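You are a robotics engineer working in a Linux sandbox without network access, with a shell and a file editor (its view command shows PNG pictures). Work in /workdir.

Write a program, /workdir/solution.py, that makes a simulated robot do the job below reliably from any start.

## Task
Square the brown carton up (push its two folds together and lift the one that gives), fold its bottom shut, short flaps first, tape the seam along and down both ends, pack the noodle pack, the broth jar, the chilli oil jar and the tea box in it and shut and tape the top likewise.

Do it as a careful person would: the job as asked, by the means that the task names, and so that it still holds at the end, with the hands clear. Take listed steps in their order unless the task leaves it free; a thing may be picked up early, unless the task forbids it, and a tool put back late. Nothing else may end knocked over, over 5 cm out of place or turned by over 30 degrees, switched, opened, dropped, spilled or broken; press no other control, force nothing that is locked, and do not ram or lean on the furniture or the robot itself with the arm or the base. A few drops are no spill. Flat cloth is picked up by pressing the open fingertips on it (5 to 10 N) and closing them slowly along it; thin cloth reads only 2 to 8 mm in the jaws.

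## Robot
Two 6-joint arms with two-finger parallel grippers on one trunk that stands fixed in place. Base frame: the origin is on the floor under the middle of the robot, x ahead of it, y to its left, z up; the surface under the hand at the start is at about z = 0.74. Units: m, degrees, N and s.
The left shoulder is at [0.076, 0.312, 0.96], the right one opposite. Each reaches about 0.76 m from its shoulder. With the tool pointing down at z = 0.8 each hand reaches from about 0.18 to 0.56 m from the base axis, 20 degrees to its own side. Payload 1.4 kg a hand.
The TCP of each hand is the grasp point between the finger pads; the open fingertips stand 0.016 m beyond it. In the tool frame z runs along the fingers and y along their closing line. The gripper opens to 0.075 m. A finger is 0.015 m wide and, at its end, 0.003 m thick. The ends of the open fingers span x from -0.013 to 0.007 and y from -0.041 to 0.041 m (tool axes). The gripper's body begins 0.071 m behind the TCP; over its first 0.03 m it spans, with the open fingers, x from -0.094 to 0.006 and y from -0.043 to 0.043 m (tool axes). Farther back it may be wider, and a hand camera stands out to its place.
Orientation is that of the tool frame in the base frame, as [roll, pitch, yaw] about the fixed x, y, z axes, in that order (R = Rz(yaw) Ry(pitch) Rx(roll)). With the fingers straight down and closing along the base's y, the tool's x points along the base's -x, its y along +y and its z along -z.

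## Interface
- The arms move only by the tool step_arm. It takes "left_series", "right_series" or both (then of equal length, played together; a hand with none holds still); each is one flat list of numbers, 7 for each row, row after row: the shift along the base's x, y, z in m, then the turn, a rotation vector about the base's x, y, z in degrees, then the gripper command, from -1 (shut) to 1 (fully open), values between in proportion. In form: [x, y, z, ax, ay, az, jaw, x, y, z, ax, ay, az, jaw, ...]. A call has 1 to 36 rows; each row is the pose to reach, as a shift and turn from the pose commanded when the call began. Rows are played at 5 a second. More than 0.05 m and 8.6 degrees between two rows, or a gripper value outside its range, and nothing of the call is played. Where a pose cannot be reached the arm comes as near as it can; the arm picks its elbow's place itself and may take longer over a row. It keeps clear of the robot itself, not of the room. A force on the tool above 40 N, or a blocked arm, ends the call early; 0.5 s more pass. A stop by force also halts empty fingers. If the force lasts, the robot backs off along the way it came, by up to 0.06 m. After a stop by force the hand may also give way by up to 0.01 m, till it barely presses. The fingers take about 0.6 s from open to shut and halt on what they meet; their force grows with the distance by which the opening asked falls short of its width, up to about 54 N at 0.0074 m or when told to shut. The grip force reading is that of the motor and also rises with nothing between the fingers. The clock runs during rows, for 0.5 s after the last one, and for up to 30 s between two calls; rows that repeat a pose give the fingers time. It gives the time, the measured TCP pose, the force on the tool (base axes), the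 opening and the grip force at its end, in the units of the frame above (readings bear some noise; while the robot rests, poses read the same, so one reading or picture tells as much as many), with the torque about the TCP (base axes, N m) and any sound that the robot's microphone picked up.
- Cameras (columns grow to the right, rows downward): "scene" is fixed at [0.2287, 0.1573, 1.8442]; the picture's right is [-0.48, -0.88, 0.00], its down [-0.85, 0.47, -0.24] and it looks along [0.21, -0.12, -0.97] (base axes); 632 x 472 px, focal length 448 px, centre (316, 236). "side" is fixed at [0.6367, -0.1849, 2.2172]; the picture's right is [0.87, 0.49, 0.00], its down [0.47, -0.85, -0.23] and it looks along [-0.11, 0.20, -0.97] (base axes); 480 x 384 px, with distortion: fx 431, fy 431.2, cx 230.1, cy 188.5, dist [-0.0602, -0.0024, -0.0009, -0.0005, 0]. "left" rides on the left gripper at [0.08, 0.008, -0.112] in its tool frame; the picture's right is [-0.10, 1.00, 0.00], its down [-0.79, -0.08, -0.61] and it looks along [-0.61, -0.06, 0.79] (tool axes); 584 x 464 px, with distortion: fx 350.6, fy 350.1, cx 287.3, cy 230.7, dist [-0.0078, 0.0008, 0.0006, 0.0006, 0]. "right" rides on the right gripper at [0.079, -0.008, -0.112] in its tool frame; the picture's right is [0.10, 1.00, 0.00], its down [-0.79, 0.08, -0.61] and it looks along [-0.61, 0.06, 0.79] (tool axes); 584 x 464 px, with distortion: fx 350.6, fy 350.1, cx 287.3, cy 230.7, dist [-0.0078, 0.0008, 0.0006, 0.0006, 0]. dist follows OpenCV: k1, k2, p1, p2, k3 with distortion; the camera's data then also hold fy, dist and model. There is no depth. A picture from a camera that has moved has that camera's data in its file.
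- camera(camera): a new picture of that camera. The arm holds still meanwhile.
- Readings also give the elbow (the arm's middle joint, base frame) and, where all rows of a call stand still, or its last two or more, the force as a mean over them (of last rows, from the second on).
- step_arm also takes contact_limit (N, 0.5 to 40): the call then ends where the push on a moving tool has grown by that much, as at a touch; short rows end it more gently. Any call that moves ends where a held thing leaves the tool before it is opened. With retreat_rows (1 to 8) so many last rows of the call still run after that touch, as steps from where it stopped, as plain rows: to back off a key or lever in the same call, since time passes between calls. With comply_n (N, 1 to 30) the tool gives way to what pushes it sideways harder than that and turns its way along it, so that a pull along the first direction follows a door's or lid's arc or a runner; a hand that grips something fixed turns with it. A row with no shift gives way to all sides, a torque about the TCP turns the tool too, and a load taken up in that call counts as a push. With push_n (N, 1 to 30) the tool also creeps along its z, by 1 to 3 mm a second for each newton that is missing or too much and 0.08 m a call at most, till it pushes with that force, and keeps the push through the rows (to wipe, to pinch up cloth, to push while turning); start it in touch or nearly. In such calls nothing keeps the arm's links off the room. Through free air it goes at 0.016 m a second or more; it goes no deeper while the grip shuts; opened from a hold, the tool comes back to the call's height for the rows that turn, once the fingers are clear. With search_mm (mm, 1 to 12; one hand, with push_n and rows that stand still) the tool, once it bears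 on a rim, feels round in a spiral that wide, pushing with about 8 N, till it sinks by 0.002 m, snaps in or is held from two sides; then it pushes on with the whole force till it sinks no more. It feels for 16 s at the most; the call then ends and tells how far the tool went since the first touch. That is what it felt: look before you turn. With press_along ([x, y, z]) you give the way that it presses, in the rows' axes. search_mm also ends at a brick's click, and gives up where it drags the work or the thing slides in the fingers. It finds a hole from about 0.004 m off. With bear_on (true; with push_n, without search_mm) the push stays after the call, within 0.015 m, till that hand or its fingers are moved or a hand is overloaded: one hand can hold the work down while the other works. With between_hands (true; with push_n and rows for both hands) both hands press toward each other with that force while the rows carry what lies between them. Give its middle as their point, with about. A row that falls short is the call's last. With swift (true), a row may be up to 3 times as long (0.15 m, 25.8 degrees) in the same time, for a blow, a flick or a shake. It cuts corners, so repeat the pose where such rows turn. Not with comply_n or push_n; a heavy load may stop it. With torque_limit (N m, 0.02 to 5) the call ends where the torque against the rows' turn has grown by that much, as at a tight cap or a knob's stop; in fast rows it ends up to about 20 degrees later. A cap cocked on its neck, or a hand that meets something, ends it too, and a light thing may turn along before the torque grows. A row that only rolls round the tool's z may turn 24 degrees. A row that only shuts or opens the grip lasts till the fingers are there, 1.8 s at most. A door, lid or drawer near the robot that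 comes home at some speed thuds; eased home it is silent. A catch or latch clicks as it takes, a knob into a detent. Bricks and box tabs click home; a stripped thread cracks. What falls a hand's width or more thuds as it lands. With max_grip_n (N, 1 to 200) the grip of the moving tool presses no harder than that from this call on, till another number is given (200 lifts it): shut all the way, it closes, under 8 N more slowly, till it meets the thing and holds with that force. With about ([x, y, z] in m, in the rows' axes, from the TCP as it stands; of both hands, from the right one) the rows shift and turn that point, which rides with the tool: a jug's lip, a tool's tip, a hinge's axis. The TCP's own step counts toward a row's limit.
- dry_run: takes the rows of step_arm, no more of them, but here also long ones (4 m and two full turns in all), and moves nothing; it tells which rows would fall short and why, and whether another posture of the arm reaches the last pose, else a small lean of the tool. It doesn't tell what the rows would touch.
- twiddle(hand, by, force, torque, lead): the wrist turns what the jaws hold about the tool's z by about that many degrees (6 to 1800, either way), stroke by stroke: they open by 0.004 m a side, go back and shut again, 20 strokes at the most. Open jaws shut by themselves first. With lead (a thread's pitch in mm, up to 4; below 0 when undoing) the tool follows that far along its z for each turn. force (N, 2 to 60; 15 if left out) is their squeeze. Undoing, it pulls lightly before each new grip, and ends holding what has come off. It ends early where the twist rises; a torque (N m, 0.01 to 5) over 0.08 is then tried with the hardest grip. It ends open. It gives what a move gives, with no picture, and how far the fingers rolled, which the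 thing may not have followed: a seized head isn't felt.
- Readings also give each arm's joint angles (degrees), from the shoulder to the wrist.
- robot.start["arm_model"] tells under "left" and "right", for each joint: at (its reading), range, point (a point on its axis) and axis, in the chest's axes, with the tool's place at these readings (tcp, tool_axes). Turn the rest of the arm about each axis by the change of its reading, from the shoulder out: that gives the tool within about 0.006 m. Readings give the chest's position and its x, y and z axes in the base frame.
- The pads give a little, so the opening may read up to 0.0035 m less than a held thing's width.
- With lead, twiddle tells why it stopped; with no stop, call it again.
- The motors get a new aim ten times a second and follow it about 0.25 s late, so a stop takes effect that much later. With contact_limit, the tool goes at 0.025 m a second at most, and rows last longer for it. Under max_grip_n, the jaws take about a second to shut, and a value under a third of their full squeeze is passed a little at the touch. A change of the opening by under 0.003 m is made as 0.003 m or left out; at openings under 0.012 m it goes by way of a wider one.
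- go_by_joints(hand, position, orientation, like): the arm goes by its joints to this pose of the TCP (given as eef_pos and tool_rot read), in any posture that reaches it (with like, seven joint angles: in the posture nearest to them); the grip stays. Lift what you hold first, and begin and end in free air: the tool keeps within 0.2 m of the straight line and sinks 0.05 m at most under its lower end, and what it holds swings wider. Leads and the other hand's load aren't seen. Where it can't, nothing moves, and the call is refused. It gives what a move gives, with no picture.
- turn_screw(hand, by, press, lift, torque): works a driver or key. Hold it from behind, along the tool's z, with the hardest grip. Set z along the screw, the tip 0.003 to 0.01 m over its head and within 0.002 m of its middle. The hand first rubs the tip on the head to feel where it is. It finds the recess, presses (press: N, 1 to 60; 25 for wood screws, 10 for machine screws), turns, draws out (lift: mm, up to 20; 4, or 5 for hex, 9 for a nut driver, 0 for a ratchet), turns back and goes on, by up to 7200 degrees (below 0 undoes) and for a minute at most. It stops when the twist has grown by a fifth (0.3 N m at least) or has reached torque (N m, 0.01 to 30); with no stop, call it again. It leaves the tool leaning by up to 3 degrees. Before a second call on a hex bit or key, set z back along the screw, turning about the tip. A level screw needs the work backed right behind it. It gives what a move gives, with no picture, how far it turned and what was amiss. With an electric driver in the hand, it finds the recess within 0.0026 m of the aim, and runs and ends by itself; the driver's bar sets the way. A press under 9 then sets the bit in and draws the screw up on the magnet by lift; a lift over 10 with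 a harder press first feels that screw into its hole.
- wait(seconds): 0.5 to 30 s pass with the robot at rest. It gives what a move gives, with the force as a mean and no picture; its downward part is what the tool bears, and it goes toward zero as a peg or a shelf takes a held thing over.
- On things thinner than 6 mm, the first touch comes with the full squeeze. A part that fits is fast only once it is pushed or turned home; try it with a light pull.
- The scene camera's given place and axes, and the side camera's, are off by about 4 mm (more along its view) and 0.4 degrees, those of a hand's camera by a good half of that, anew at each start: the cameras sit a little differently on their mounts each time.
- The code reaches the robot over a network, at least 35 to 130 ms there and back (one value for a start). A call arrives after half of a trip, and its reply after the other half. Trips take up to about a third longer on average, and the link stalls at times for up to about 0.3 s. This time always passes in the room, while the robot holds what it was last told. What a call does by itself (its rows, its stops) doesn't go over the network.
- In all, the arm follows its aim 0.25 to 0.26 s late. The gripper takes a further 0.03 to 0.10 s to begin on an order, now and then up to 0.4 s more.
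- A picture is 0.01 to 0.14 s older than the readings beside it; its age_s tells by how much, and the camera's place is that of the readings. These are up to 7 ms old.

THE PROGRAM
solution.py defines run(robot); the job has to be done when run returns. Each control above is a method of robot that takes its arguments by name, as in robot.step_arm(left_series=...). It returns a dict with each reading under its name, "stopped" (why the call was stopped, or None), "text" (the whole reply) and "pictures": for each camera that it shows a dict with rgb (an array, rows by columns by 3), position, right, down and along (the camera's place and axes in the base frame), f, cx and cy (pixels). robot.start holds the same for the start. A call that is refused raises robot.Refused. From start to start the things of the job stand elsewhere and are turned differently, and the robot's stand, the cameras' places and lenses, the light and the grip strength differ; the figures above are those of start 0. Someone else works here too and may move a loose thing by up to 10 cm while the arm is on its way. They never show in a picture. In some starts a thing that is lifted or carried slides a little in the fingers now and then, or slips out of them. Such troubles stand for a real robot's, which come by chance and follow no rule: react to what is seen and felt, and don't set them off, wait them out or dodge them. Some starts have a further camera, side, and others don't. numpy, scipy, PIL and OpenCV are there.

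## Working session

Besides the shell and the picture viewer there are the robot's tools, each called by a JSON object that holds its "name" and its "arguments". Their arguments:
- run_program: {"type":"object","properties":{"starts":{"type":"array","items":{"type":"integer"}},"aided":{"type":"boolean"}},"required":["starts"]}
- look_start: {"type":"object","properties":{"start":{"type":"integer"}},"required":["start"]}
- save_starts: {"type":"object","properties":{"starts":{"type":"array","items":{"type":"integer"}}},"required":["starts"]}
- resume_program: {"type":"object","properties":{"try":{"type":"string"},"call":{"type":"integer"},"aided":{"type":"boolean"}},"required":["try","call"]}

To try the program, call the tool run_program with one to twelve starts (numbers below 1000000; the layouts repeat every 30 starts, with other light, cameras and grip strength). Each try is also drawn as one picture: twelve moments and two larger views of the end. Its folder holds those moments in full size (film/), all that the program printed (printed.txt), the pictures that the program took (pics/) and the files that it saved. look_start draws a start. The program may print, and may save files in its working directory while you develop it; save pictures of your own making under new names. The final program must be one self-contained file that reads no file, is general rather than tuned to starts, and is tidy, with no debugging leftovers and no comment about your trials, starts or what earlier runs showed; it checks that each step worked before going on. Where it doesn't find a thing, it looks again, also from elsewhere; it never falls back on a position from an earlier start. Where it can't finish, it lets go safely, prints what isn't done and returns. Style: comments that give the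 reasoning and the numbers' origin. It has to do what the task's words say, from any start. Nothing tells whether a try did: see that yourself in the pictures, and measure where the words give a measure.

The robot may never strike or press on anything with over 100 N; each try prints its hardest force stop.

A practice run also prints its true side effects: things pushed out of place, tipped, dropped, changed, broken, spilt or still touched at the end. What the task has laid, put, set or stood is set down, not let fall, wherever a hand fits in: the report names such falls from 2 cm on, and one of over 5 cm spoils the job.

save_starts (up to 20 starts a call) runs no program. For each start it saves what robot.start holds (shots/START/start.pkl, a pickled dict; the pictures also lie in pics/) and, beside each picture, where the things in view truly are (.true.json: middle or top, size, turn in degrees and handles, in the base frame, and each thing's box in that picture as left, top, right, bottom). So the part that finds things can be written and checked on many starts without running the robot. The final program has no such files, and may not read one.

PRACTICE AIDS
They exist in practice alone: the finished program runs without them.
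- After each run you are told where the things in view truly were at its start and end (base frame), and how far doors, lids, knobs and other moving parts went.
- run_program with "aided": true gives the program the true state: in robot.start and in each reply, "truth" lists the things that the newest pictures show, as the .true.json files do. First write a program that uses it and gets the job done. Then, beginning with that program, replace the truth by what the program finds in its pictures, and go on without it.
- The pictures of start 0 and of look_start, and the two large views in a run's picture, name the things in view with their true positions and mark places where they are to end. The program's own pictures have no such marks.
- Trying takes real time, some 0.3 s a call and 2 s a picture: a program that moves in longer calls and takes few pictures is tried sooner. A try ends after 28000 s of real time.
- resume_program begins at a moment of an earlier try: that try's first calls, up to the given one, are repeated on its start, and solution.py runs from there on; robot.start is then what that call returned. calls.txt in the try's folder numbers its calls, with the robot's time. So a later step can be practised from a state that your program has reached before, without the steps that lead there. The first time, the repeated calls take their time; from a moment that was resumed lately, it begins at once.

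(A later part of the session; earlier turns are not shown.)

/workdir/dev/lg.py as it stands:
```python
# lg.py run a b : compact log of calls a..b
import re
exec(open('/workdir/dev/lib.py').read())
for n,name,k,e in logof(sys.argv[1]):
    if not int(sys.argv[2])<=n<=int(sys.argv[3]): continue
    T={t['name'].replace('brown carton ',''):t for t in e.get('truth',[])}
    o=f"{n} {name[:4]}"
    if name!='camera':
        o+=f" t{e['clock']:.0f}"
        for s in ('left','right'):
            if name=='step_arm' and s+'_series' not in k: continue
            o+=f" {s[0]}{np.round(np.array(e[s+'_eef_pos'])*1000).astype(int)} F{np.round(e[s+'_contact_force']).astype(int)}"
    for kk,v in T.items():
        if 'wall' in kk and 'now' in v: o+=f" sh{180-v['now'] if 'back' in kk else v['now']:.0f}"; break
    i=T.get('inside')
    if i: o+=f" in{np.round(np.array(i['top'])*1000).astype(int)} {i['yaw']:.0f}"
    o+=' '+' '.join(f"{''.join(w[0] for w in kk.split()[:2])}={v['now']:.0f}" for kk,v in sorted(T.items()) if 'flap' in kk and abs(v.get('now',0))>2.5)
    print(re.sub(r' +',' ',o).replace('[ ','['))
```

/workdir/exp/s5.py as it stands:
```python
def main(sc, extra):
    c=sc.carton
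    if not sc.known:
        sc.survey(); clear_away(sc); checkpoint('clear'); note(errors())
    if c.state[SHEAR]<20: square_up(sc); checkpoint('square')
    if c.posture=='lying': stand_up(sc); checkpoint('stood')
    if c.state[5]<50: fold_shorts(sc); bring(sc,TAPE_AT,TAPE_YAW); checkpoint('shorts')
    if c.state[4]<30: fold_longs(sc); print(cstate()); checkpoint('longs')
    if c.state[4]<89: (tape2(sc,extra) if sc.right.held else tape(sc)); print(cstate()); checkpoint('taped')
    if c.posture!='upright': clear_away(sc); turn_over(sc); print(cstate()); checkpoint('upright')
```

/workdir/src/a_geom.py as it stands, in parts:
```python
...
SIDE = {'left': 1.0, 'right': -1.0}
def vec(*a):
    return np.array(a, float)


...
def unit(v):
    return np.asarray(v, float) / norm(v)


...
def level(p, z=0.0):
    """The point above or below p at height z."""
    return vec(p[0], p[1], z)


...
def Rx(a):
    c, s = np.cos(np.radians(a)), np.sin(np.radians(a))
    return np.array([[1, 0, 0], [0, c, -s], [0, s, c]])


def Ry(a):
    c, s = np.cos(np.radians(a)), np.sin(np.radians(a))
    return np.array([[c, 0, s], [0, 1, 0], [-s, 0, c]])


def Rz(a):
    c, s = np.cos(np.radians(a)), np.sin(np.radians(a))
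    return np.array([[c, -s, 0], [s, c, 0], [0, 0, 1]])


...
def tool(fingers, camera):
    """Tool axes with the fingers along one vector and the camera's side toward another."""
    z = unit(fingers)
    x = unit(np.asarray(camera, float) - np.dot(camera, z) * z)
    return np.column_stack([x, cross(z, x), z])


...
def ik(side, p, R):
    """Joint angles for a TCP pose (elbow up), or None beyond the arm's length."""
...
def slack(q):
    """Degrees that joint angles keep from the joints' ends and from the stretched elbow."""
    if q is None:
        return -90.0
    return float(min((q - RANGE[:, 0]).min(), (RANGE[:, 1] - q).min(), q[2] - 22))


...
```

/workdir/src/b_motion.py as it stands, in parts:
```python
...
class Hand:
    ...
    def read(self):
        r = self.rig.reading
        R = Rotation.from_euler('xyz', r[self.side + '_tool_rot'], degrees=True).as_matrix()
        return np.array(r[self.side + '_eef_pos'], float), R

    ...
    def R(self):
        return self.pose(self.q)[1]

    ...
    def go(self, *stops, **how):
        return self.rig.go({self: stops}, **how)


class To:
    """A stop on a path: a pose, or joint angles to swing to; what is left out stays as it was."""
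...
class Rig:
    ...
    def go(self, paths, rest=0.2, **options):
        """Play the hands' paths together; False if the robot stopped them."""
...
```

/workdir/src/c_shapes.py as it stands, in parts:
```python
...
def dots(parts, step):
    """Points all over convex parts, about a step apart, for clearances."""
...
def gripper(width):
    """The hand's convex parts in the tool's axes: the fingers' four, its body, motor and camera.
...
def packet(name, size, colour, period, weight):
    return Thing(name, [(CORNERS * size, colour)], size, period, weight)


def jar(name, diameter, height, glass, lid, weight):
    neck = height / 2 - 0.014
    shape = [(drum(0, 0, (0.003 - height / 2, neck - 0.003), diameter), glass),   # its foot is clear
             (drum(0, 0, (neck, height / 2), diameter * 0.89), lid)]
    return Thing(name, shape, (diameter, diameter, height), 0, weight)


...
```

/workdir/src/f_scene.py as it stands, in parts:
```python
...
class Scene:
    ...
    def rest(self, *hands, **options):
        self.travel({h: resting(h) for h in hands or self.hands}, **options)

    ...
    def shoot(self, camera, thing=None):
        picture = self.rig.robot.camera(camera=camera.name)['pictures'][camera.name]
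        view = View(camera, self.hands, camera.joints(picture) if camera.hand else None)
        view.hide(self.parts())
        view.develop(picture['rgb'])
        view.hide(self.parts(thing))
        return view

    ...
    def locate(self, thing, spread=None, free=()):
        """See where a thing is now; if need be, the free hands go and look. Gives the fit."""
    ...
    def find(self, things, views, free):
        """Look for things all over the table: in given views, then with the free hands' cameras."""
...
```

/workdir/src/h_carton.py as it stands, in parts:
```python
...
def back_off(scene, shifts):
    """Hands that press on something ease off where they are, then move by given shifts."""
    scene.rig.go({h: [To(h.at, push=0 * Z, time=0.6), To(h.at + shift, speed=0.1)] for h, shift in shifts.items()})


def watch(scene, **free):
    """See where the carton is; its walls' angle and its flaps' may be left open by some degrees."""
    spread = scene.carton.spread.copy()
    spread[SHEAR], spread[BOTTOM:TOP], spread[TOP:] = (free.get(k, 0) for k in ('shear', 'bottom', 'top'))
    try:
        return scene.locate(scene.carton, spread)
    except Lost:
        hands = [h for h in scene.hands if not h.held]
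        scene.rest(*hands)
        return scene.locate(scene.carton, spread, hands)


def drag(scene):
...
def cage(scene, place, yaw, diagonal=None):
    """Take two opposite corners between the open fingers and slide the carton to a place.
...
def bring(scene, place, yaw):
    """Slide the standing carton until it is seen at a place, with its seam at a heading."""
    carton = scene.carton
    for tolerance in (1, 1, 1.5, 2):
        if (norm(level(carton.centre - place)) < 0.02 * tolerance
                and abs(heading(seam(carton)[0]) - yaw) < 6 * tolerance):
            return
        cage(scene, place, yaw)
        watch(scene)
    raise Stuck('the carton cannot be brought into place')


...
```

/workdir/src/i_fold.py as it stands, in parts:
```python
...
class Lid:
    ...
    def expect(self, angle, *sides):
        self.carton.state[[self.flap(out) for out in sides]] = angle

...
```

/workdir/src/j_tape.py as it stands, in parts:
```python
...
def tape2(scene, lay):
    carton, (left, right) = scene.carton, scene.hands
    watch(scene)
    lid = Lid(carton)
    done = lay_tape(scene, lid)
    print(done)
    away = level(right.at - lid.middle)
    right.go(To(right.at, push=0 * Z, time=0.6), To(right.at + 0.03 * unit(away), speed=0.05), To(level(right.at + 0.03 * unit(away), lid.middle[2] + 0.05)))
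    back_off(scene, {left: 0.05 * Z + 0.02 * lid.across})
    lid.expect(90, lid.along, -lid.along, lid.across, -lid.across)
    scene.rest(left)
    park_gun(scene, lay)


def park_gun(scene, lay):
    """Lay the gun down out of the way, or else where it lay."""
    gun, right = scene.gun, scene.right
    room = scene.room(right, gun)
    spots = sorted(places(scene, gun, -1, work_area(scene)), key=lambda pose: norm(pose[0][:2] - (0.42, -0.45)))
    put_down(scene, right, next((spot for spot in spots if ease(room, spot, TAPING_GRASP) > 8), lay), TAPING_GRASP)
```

```bash
cd /workdir; tail -16 runs/066_start0/notes.txt | cut -c1-220; python3 dev/lg.py 066_start0 220 262 | cut -c1-150
```

```text
[ 4.4 -0.5 -4.6] [-4.3  4.5  5.1]  93 in [0.483, -0.039, 0.896] -36.0 bb=91 bt=6 fb=64 lb=99 rb=99
[ 3.8 -1.3 -5. ] [0.8 1.5 1.5]  93 in [0.483, -0.039, 0.896] -36.0 bb=91 bt=6 fb=77 lb=99 rb=99
[ 2.7 -1.9 -5. ] [ 4.5 -1.4  0.6]  93 in [0.483, -0.039, 0.896] -36.0 bb=91 bt=6 fb=88 lb=99 rb=99
44:3 56:4 66:6 79:6 89:6
(183) bottom up [481, -38, -38, 90, 1, 95, 0, 95, 0, 0, 0, 0] shear 93 in [0.482, -0.04, 0.896] -36.0 bb=91 bt=5 fb=91 lb=99 rb=99
(186) bottom up [476, -37, -37, 90, 55, 95, 56, 95, 0, 0, 0, 0] shear 92 in [0.48, -0.042, 0.896] -36.0 bb=53 fb=53 lb=99 rb=99 sup 0.83 n244 d[1.1 1.  0.3 0. ]
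(210) bottom up [476, -37, -36, 90, 55, 95, 56, 95, 0, 0, 0, 0] shear 92 in [0.48, -0.042, 0.896] -36.0 bb=53 fb=53 lb=99 rb=99 sup 0.90 n444 d[1.  1.  0.2 0. ]
(219) bottom up [476, -37, -36, 90, 55, 95, 56, 95, 0, 0, 0, 0] shear 92 in [0.481, -0.04, 0.896] -36.0 bb=91 bt=3 fb=91 lb=98 rb=99
gun e(s,l,z) [-7 -1 -4] handle [0 0 0] tilt 90 (220) bottom up [476, -37, -36, 90, 55, 95, 56, 95, 0, 0, 0, 0] shear 92 in [0.481, -0.04, 0.896] -36.0 bb=91 bt=3 fb=91 lb=98 rb=99
gun e(s,l,z) [-8 -2 -4] handle [ 1  0 -1] tilt 90 (221) bottom up [476, -37, -36, 90, 55, 95, 56, 95, 0, 0, 0, 0] shear 92 in [0.481, -0.04, 0.896] -36.0 bb=91 bt=3 fb=91 lb=98 rb=99
gun e(s,l,z) [-5  1 -1] handle [ 1 -2  0] tilt 91 (222) bottom up [476, -37, -36, 90, 55, 95, 56, 95, 0, 0, 0, 0] shear 92 in [0.481, -0.04, 0.896] -36.0 bb=91 bt=3 fb=91 lb=98 rb=99
gun e(s,l,z) [-8  1  1] handle [ 0  0 -1] tilt 90 (224) bottom up [476, -37, -36, 90, 55, 95, 56, 95, 0, 0, 0, 0] shear 92 in [0.481, -0.04, 0.896] -36.0 bb=91 bt=3 fb=91 lb=98 rb=99
gun e(s,l,z) [-2  2 -3] handle [ 0 -1  1] tilt 90 (225) bottom up [476, -37, -36, 90, 55, 95, 56, 95, 0, 0, 0, 0] shear 92 in [0.481, -0.04, 0.896] -36.0 bb=91 bt=3 fb=91 lb=98 rb=99
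gun e(s,l,z) [-3  3 -2] handle [ 0 -1  1] tilt 90 (226) bottom up [476, -37, -36, 90, 55, 95, 56, 95, 0, 0, 0, 0] shear 92 in [0.481, -0.04, 0.896] -36.0 bb=91 bt=3 fb=91 lb=98 rb=99
gun e(s,l,z) [-2  3 -2] handle [ 0 -1  0] tilt 91 (227) bottom up [476, -37, -36, 90, 55, 95, 56, 95, 0, 0, 0, 0] shear 92 in [0.481, -0.04, 0.896] -36.0 bb=91 bt=3 fb=91 lb=98 rb=99
gun e(s,l,z) [ 0  3 -3] handle [-2 -2  2] tilt 91 (228) bottom up [476, -37, -36, 90, 55, 95, 56, 95, 0, 0, 0, 0] shear 92 in [0.481, -0.04, 0.896] -36.0 bb=91 bt=3 fb=91 lb=98 rb=99
220 step t463 r[605 -130 1038] F[14 -2 -4] sh92 in[481 -40 896] -36 bb=91 bt=3 fb=91 lb=98 rb=99
221 step t466 r[603 -127 1084] F[4 -3 -9] sh92 in[481 -40 896] -36 bb=91 bt=3 fb=91 lb=98 rb=99
222 step t471 r[547 -90 1118] F[7 0 5] sh92 in[481 -40 896] -36 bb=91 bt=3 fb=91 lb=98 rb=99
223 step t476 l[503 11 917] F[-3 1 17] sh92 in[481 -40 896] -36 bb=91 bt=3 fb=91 lb=98 rb=99
224 step t481 r[273 108 1041] F[1 -6 3] sh92 in[481 -40 896] -36 bb=91 bt=3 fb=91 lb=98 rb=99
225 step t485 r[248 127 1018] F[-5 9 -6] sh92 in[481 -40 896] -36 bb=91 bt=3 fb=91 lb=98 rb=99
226 step t488 r[247 128 973] F[-5 3 2] sh92 in[481 -40 896] -36 bb=91 bt=3 fb=91 lb=98 rb=99
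227 step t490 r[271 111 1003] F[-4 10 -6] sh92 in[481 -40 896] -36 bb=91 bt=3 fb=91 lb=98 rb=99
228 step t491 r[290 98 1019] F[-5 5 -8] sh92 in[481 -40 896] -36 bb=91 bt=3 fb=91 lb=98 rb=99
229 step t494 r[271 118 1117] F[0 0 -10] sh92 in[481 -40 896] -36 bb=91 bt=3 fb=91 lb=98 rb=99
230 step t495 l[503 11 920] F[-2 -1 11] sh92 in[481 -40 896] -36 bb=91 bt=3 fb=91 lb=98 rb=99
231 step t499 l[292 412 965] F[5 0 2] sh92 in[484 53 896] -22 bb=91 fb=91 lb=99 rb=99
232 step t505 r[317 -295 803] F[-1 1 -2] sh92 in[484 53 896] -22 bb=91 fb=91 lb=99 rb=99
233 step t507 r[316 -295 774] F[-1 1 4] sh92 in[484 53 896] -22 bb=91 fb=91 lb=99
234 step t509 r[315 -295 773] F[2 0 1] sh92 in[484 53 896] -22 bb=91 fb=91 lb=99
235 step t510 r[308 -281 832] F[1 0 -3] sh92 in[484 53 896] -22 bb=91 fb=91 lb=99 rb=99
236 step t516 r[284 -293 843] F[0 2 3] sh92 in[484 53 896] -22 bb=91 fb=91 lb=99 rb=99
237 step t518 r[308 -290 822] F[-1 2 3] sh92 in[484 53 896] -22 bb=91 fb=91 lb=99 rb=99
238 step t519 r[308 -292 822] F[2 1 -1] sh92 in[484 53 896] -22 bb=91 fb=91 lb=99 rb=99
239 came sh92 in[484 53 896] -22 bb=91 fb=91 lb=99 rb=99
240 came sh92 in[484 53 896] -22 bb=91 fb=91 lb=99 rb=99
241 came sh92 in[484 53 896] -22 bb=91 fb=91 lb=99 rb=99
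242 step t522 r[313 -299 772] F[0 2 2] sh92 in[484 53 896] -22 bb=91 fb=91 lb=99
243 step t523 r[313 -302 772] F[2 2 -2] sh92 in[484 53 896] -22 bb=91 fb=91 lb=99
244 step t524 r[314 -300 773] F[4 -1 -2] sh92 in[484 53 896] -22 bb=91 fb=91 lb=99
245 step t526 r[314 -300 774] F[5 -1 0] sh92 in[484 53 896] -22 bb=91 fb=91 lb=99
246 step t527 r[315 -299 803] F[0 -1 -8] sh92 in[484 53 896] -22 bb=91 fb=91 lb=99 rb=99
247 step t530 r[386 -423 804] F[-7 3 -4] sh92 in[484 53 896] -22 bb=91 fb=91 lb=99
248 step t532 r[384 -422 773] F[0 1 0] sh92 in[484 53 896] -22 bb=91 fb=91 lb=99
249 step t534 r[381 -421 772] F[5 -1 -2] sh92 in[484 53 896] -22 bb=91 fb=91 lb=99
250 step t535 r[381 -418 834] F[1 -2 -3] sh92 in[484 53 896] -22 bb=91 fb=91 lb=99
251 step t540 l[418 128 815] F[1 1 3] r[518 -183 878] F[-9 0 -1] sh92 in[480 6 896] -3 bb=91 fb=91 lb=99 rb=99
252 step t541 l[419 123 824] F[3 -2 -3] sh92 in[480 6 896] -3 bb=91 fb=91 lb=99 rb=99
253 step t542 l[421 124 840] F[0 -2 -3] sh92 in[480 6 896] -3 bb=91 fb=91 lb=99 rb=99
254 step t543 l[422 124 830] F[-6 -1 1] sh92 in[480 6 896] -3 bb=91 fb=91 lb=99 rb=99
255 step t546 l[437 90 834] F[-5 2 1] r[505 -147 871] F[7 -2 -1] sh92 in[488 -9 896] 3 bb=91 fb=91 lb=99 rb=99
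256 step t550 l[488 132 825] F[-10 -1 1] r[398 -112 888] F[7 0 0] sh92 in[488 -9 896] 3 bb=91 fb=91 lb=99 rb=99
257 step t551 l[491 128 827] F[-5 0 2] r[397 -114 885] F[5 -1 0] sh92 in[488 -9 896] 3 bb=91 fb=91 lb=99 rb=99
258 step t553 l[496 122 829] F[-2 0 2] r[395 -115 883] F[5 1 -1] sh92 in[488 -9 896] 3 bb=91 fb=91 lb=99 rb=99
259 step t554 l[515 172 781] F[-7 0 2] r[372 -141 900] F[4 1 0] sh92 in[488 -9 896] 3 bb=91 fb=91 lb=99
260 came sh92 in[488 -9 896] 3 bb=91 fb=91 lb=99
261 came sh92 in[488 -9 896] 3 bb=91 fb=91 lb=99 rb=99
262 step t561 l[295 415 966] F[6 1 2] r[299 -388 1027] F[-4 3 -4] sh92 in[488 -9 896] 3 bb=91 fb=91 lb=99
```

View /workdir/runs/066_start0/film.png

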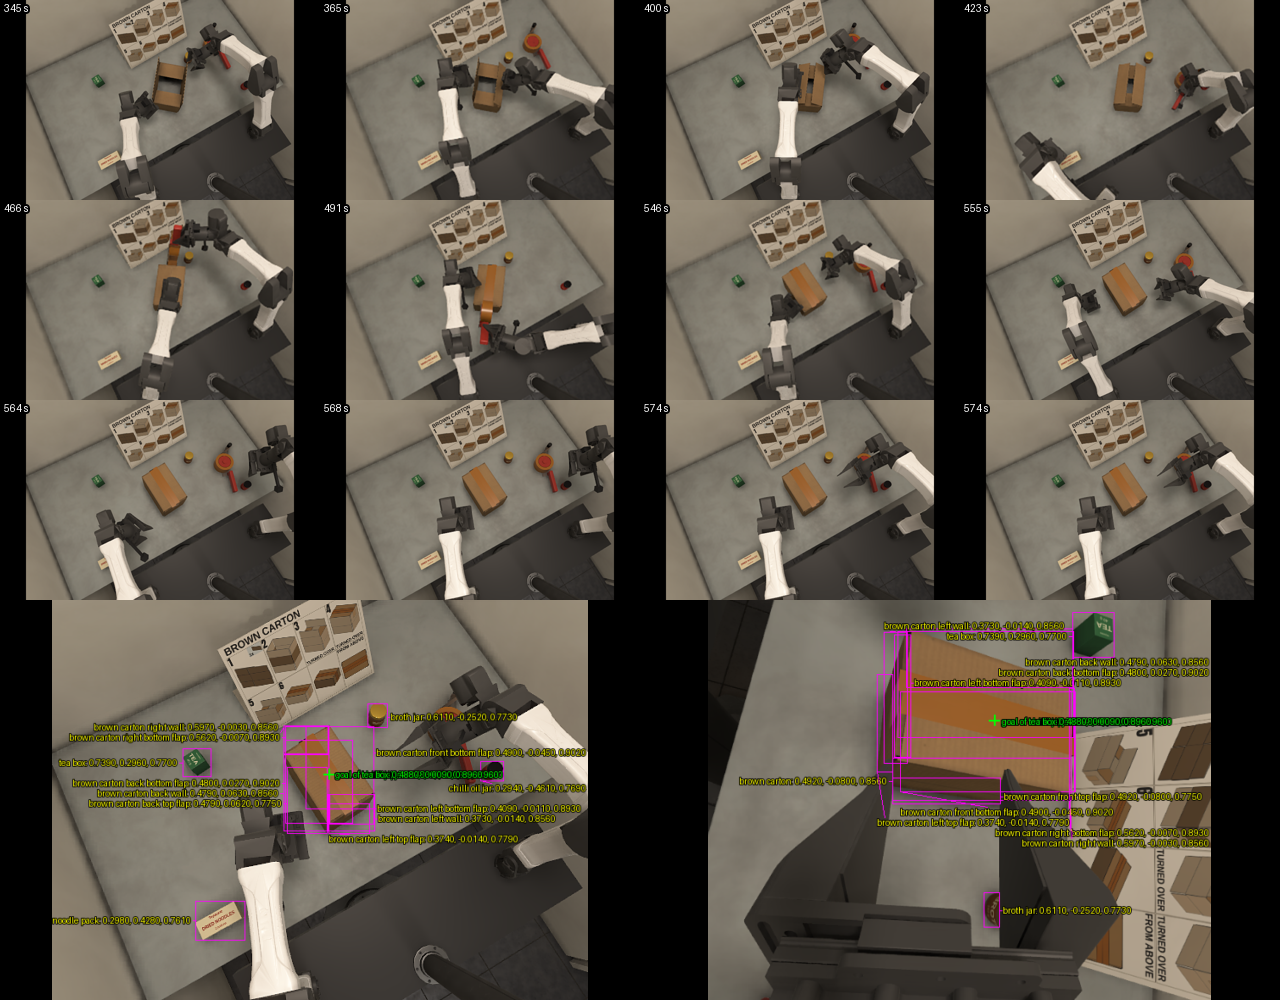

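```bash
cd /workdir
python3 - <<'E'
s=open('src/j_tape.py').read()
a=s.index("    away = level(right.at - lid.middle)"); b=s.index("    park_gun(scene, lay)")
s=s[:a]+'''    back_off(scene, {right: 0.025 * unit(level(right.at - lid.middle))})
    back_off(scene, {left: 0.05 * Z + 0.02 * lid.across})
    lid.expect(90, lid.along, -lid.along, lid.across, -lid.across)
    scene.rest(left)
    right.go(To(level(right.aim, lid.middle[2] + 0.05)))
'''+s[b:]
open('src/j_tape.py','w').write(s)
s=open('src/h_carton.py').read()
s=s.replace('''    for tolerance in (1, 1, 1.5, 2):
        if (norm''','''    for tolerance in (1, 1, 1.5, 2):
        watch(scene)
        if (norm''').replace('''        cage(scene, place, yaw)
        watch(scene)
''','''        cage(scene, place, yaw)
''')
s=s.replace('''        scene.rest(*hands)
        return scene.locate(scene.carton, spread, hands)
''','''        scene.rest(*hands)
        scene.find([scene.carton], [scene.shoot(c) for c in scene.fixed], hands)
        return scene.locate(scene.carton, spread, hands)
''')
open('src/h_carton.py','w').write(s)
E
./mk s5.py 066 gun
cat > dev/lay.py <<'E'
exec(open('/workdir/dev/lib.py').read())
from scipy.optimize import minimize
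FREE=sys.argv[1]; rng=np.random.default_rng(int(sys.argv[2]))
C=vec(.34,0,.748); al,ac=Y,X
G=[packet('n',(0.115,0.05,0.042),'cream',180,.8),jar('b',0.052,0.066,'brown','gold',1.2),jar('c',0.044,0.058,'red','black',.9),packet('t',(.048,.048,.06),'green',90,.5)]
HD={i:dots(gripper(g.size[1]+.008),.012) for i,g in enumerate(G)}
ID=[dots(g.shape,.012) for g in G]
def wallgap(P):
    P=P-C; dx=np.maximum(abs(P[:,0])-.072,abs(P[:,1])-.112); return np.maximum(abs(dx)-.002,P[:,2]-.155).min()
def itemgap(P,g,p,R):
    Q=(P-p)@R; h=Q[:,2]-g.size[2]/2
    d=np.hypot(Q[:,0],Q[:,1])-g.size[0]/2*np.where(h>-.014,.89,1) if not g.period else np.maximum(abs(Q[:,0])-g.size[0]/2,abs(Q[:,1])-g.size[1]/2)
    return np.maximum(d,h).min()
def ev(x,cams,verbose=False):
    done=[]; gaps=[]; pen=0
    for i,g in enumerate(G):
        s,l,tw,tilt,roll,off=x[6*i:6*i+6]*vec(.01,.01,5,5,5,.01); off*=i==0
        pen+=max(0,abs(roll)-(25 if i==0 else 8))*.002+max(0,abs(tilt)-20)*.002+max(0,abs(off)-.03)
        R0=Rz(cams[i]+180+tw); p0=C+vec(l,s,g.size[2]/2)
        edge=vec(0,-np.sign(roll)*g.size[1]/2,-g.size[2]/2); R=R0@Rx(roll); p=p0+R0@edge-R@edge
        T=R@tool(Ry(-tilt)@-Z,-X); tcp=p+R@vec(off,0,g.size[2]/2-.003)
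        H=tcp+HD[i]@T.T; I=p+ID[i]@R.T; I0=p0+ID[i]@R0.T
        side='left' if g.period else 'right'; sl=min(slack(ik(side,tcp+dz*Z,T)) for dz in (0,.17)); pen+=max(0,8-sl)*.001
        inside=min(.07-abs((I-C)[:,0]).max(),.11-abs((I-C)[:,1]).max(),.073-abs((I0-C)[:,0]).max())
        gg=[wallgap(H),inside,min([itemgap(I,*d) for d in done]+[.1]),min([itemgap(H,*d) for d in done]+[.1])+.002]
        if FREE in 'lr': gg.append(np.hypot(.112-SIDE['left' if FREE=='l' else 'right']*(I0-C)[:,1],.829-I0[:,2]).min()-.071+.002)
        gaps+=gg; done.append((g,p0,R0))
        if verbose: print(g.name,'cam',cams[i],np.round([1000*s,1000*l,tw,tilt,roll,1000*off]),'slack',round(sl),np.round(1000*np.array(gg)))
    gaps=np.array(gaps); return np.log(np.exp(-gaps/.0015).sum())*.0015+pen
def cma(f,x,n=110,lam=24,sig=1.2):
    m=x.copy(); Cv=np.eye(len(x))*sig**2; w=np.log(lam/2+.5)-np.log(np.arange(1,lam//2+1)); w/=w.sum()
    for k in range(n):
        P=rng.multivariate_normal(m,Cv,lam); o=np.argsort([f(p) for p in P])[:lam//2]; D=P[o]-m; m=m+w@D; Cv=.9*Cv+.1*(D.T*w)@D
    return m
A=lambda s,c:(c,[s,0,0,1,0,0]); B=lambda s:(180,[s,-3.7,0,0,0,0])
opts={'-':[[(90,[-2,3,0,-2,4,-2]),B(-4),B(2),A(7.5,90)],[(90,[1.5,3,0,-2,4,0]),A(-8,270),B(-2),B(4.5)],[(180,[1,0,0,0,0,-3]),A(-8,270),B(-4),A(7.5,90)]],
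 'l':[[(90,[-1,3,0,-2,4,-2]),A(-8,270),B(-3),A(1.5,90)],[(90,[-1,3,0,-2,4,-2]),A(-8,270),A(-3,270),B(1.5)],[(180,[2.5,0,0,0,0,-3]),A(-8,270),A(-3,270),B(-3)]],
 'r':[[(90,[1,3,0,-2,4,0]),B(-1.3),B(3.5),A(8.5,90)],[(90,[1,3,0,-2,4,0]),B(-1.3),A(3,270),A(8.5,90)],[(180,[-2.5,0,0,0,0,-3]),A(3,270),B(3),A(8.5,90)]]}
for o in opts[FREE]:
    cams=[c for c,_ in o]; x=cma(lambda x:ev(x,cams),np.concatenate([v for _,v in o]).astype(float)); print(FREE,round(-1000*ev(x,cams),1)); ev(x,cams,True)
E
(OMP_NUM_THREADS=1 timeout 500 python3 dev/lay.py - 0 > /tmp/l1.txt 2>&1 & OMP_NUM_THREADS=1 timeout 250 python3 dev/lay.py l 0 > /tmp/l2.txt 2>&1; OMP_NUM_THREADS=1 timeout 250 python3 dev/lay.py r 0 > /tmp/l3.txt 2>&1; wait); cat /tmp/l[123].txt
```

```text
resume 066_start0 208
- -2.8
n cam 90 [ 32.  36.  -3. -11.  20.  21.] slack 12 [  7.   9. 100. 102.]
b cam 180 [-64.  18.  37.  11.  -2.   0.] slack 17 [-2. 20. 12.  9.]
c cam 180 [  2. -36.   2.   9.   4.   0.] slack 17 [13. 12. 23. 12.]
t cam 90 [ 62. -29.  -0.   7.   1.  -0.] slack 16 [-1. 15. 14. 13.]
- 3.6
n cam 90 [19. 33. -1. -3. 19. 22.] slack 18 [  6.  14. 100. 102.]
b cam 270 [-73.   9.  -2.  10.  -4.  -0.] slack 18 [ 5. 11.  9. 21.]
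c cam 180 [-28. -37.  -3.  12.  -0.   0.] slack 17 [ 6. 10. 17.  6.]
t cam 180 [ 42. -32.  -4.   8.   3.  -0.] slack 12 [11. 13. 15. 11.]
- 2.6
n cam 180 [ 17.  -4.  -1.   9.  -8. -26.] slack 26 [  4.   8. 100. 102.]
b cam 270 [-71.  14.   0.   3.  -6.   0.] slack 14 [ 5. 13. 36. 32.]
c cam 180 [-45. -39.   0.  10.  -4.  -0.] slack 13 [10.  9. 11.  6.]
t cam 90 [81. -7. -0.  8. -3.  0.] slack 11 [ 7.  5. 14. 17.]
l -3.2
n cam 90 [-10.  43.   2.   5.  22.  -3.] slack 28 [  1.   3. 100. 102.   6.]
b cam 270 [-80.  -1.  23.   3.  -3.   0.] slack 13 [ -2.   2.   1.  10. 100.]
c cam 180 [-37. -44.   0.   8.  -4.   0.] slack 10 [ 8.  4. 12.  4. 62.]
t cam 90 [ 14. -27.   4.  13.   3.   0.] slack 21 [-2. 15.  4. 10.  7.]
l -2.1
n cam 90 [-7. 43.  1. -4. 23. -9.] slack 21 [  5.   5. 100. 102.   4.]
b cam 270 [-80.  -6.  -1.   8.   2.   0.] slack 11 [  3.   3.   4.   8. 100.]
c cam 270 [-34. -35.  22.   3.  -3.  -0.] slack 15 [-2. 10.  7. 25. 60.]
t cam 180 [ 17. -33.  -1.   4.  -6.  -0.] slack 15 [12. 12.  6.  7.  5.]
l -2.1
n cam 180 [ 22.  -6.   2.   7.  -3. -20.] slack 20 [  5.   6. 100. 102.   5.]
b cam 270 [-79.  32.   9.  11.  -6.   0.] slack 19 [-2.  4. 51. 45. 99.]
c cam 270 [-30.  14.   3.  15.  -5.   0.] slack 23 [ 4. 34.  4. 10. 55.]
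t cam 180 [-47. -39.   1.  10.  -6.   0.] slack 16 [ 8.  6.  8.  9. 67.]
r -1.6
n cam 90 [ 3. 36. -0. -3. 22.  5.] slack 21 [  6.  12. 100. 102.   0.]
b cam 180 [-15. -35.   7.   7.   3.  -0.] slack 14 [12.  9. 20. 22.  6.]
c cam 180 [ 56. -39.  -7.   2.   7.   0.] slack 10 [ 7.  9. 18.  8. 81.]
t cam 90 [85. 18.  1.  6.  6. -0.] slack 19 [  3.   0.   1.   1. 105.]
r -3.1
n cam 90 [ 41.  35.  -3.  -1.  19. -15.] slack 28 [  2.   9. 100. 102.  33.]
b cam 180 [-17. -35.   4.   9.   0.   0.] slack 13 [13.  9. 16. 24.  4.]
c cam 270 [ 32. -28.  -1.  16.  -2.  -0.] slack 20 [-2. 19.  2. 10. 58.]
t cam 90 [ 81. -35.   2.  10.   0.   0.] slack 19 [ -2.   4.   4.  15. 101.]
r -3.0
n cam 180 [-26.  -2.   1.   7.  -5. -23.] slack 17 [  4.  10. 100. 102.   3.]
b cam 270 [36. 37.  8. 15. -6. -0.] slack 13 [-2.  7.  9. 27. 57.]
c cam 180 [ 31. -24.  -3.  16.  -2.  -0.] slack 11 [13. 24. 10.  5. 56.]
t cam 90 [ 80. -10.  -9.   4.   2.   0.] slack 14 [-2.  3.  4.  4. 96.]
```

{"name": "resume_program", "arguments": {"try": "runs/066_start0", "call": 208, "aided": true}}

```text
start 0: the program ran to its end; ended at 571 s after 56 calls; force stops 0; side effects: none; picture: runs/067_start0/film.png
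truly, at the start (base frame, m): brown carton middle [0.494, 0.032, 0.742], turned -79.0 degrees; noodle pack middle [0.526, 0.315, 0.761], turned 98.0 degrees; brown carton inside top [0.455, 0.024, 0.813], turned -79.0 degrees; broth jar middle [0.611, -0.252, 0.773], turned -84.0 degrees; chilli oil jar middle [0.682, -0.185, 0.769], turned -12.0 degrees; tea box middle [0.739, 0.296, 0.77], turned -172.0 degrees; red tape gun middle [0.588, -0.437, 0.769], turned -8.0 degrees; brown carton right bottom flap middle [0.453, -0.16, 0.744], turned to -0.0 degrees (shut 90.0, open 0.0); brown carton back bottom flap middle [0.441, -0.121, 0.751], turned to 0.0 degrees (shut 90.0, open 0.0)
truly, at the end (base frame, m): brown carton middle [0.328, -0.001, 0.856], turned -92.0 degrees; noodle pack middle [0.298, 0.428, 0.761], turned -90.0 degrees; brown carton inside top [0.4, -0.004, 0.896], turned -92.0 degrees; broth jar middle [0.611, -0.252, 0.773], turned -84.0 degrees; chilli oil jar middle [0.294, -0.461, 0.769], turned -142.0 degrees; tea box middle [0.739, 0.296, 0.77], turned -172.0 degrees; brown carton right wall middle [0.396, -0.113, 0.856], turned to 92.0 degrees (shut 90.0, open 0.0); brown carton left wall middle [0.404, 0.11, 0.856], turned to 92.0 degrees (shut 90.0, open 0.0); brown carton right bottom flap middle [0.396, -0.078, 0.893], turned to 98.9 degrees (shut 90.0, open 0.0); brown carton left bottom flap middle [0.404, 0.075, 0.893], turned to 98.4 degrees (shut 90.0, open 0.0); brown carton right top flap middle [0.396, -0.113, 0.779], turned to -0.0 degrees (shut 90.0, open 0.0); brown carton left top flap middle [0.404, 0.11, 0.779], turned to 0.3 degrees (shut 90.0, open 0.0); brown carton front bottom flap middle [0.364, -0.003, 0.902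], turned to 90.6 degrees (shut 90.0, open 0.0); brown carton back bottom flap middle [0.436, 0.0, 0.902], turned to 90.6 degrees (shut 90.0, open 0.0); brown carton front top flap middle [0.329, -0.001, 0.775], turned to 1.5 degrees (shut 90.0, open 0.0); brown carton back wall middle [0.472, -0.002, 0.856], turned to 88.0 degrees (shut 90.0, open 0.0)
truly, parts that move: brown carton right bottom flap turns from 90 (shut) to 0 (open) degrees: -0 at the start, -0 to 99.1 on the way, 98.9 at the end; brown carton back bottom flap turns from 90 (shut) to 0 (open) degrees: 0 at the start, -1.7 to 90.9 on the way, 90.6 at the end; brown carton left wall turns from 90 (shut) to 0 (open) degrees: 87.3 at the start, 87.2 to 92.6 on the way, 92 at the end; brown carton left bottom flap turns from 90 (shut) to 0 (open) degrees: 98.6 at the start, 98.4 to 98.6 on the way, 98.4 at the end; brown carton right wall turns from 90 (shut) to 0 (open) degrees: 87.3 at the start, 87.2 to 92.6 on the way, 92 at the end; brown carton front bottom flap turns from 90 (shut) to 0 (open) degrees: -0.2 at the start, -0.2 to 90.7 on the way, 90.6 at the end; brown carton back wall turns from 90 (shut) to 0 (open) degrees: 92.7 at the start, 87.4 to 92.8 on the way, 88 at the end; brown carton left top flap turns from 90 (shut) to 0 (open) degrees: 0.3 at the start, 0.3 to 0.3 on the way, 0.3 at the end
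gun e(s,l,z) [-1  2 -3] handle [-1  0  0] tilt 90
(214) astride |l [ 0.438 -0.014  0.905] e[-5  0  0] F[  1.5  -0.7 -13. ] w0.0345
-120,1,-57 F4.5,1.5 | -119,2,-9 F4.9,1.7 R | -63,2,20 F0.4,-7.1 R R | 95,-4,16 F0.9,-6.6 R R R | 126,-2,-8 F-5.7,-0.0 R | 127,-1,-55 F-5.6,-0.2 R | 125,0,-51 F-5.5,-0.8 | 124,1,-51 F-5.1,-0.6 SNAP | True
(233) bottom up [476, -37, -36, 90, 90, 90, 90, 90, 0, 0, 0, 0] shear 92 in [0.48, -0.042, 0.896] -36.0 bb=91 fb=91 lb=98 rb=99
== taped call 233 t=508 cpu=1
(264) upright [398, 1, -91, 90, 90, 90, 90, 90, 0, 0, 0, 0] shear 92 in [0.4, -0.004, 0.896] -92.0 bb=91 fb=91 lb=98 rb=99
== upright call 264 t=571 cpu=4
slack 251l:-10 254l:2
```

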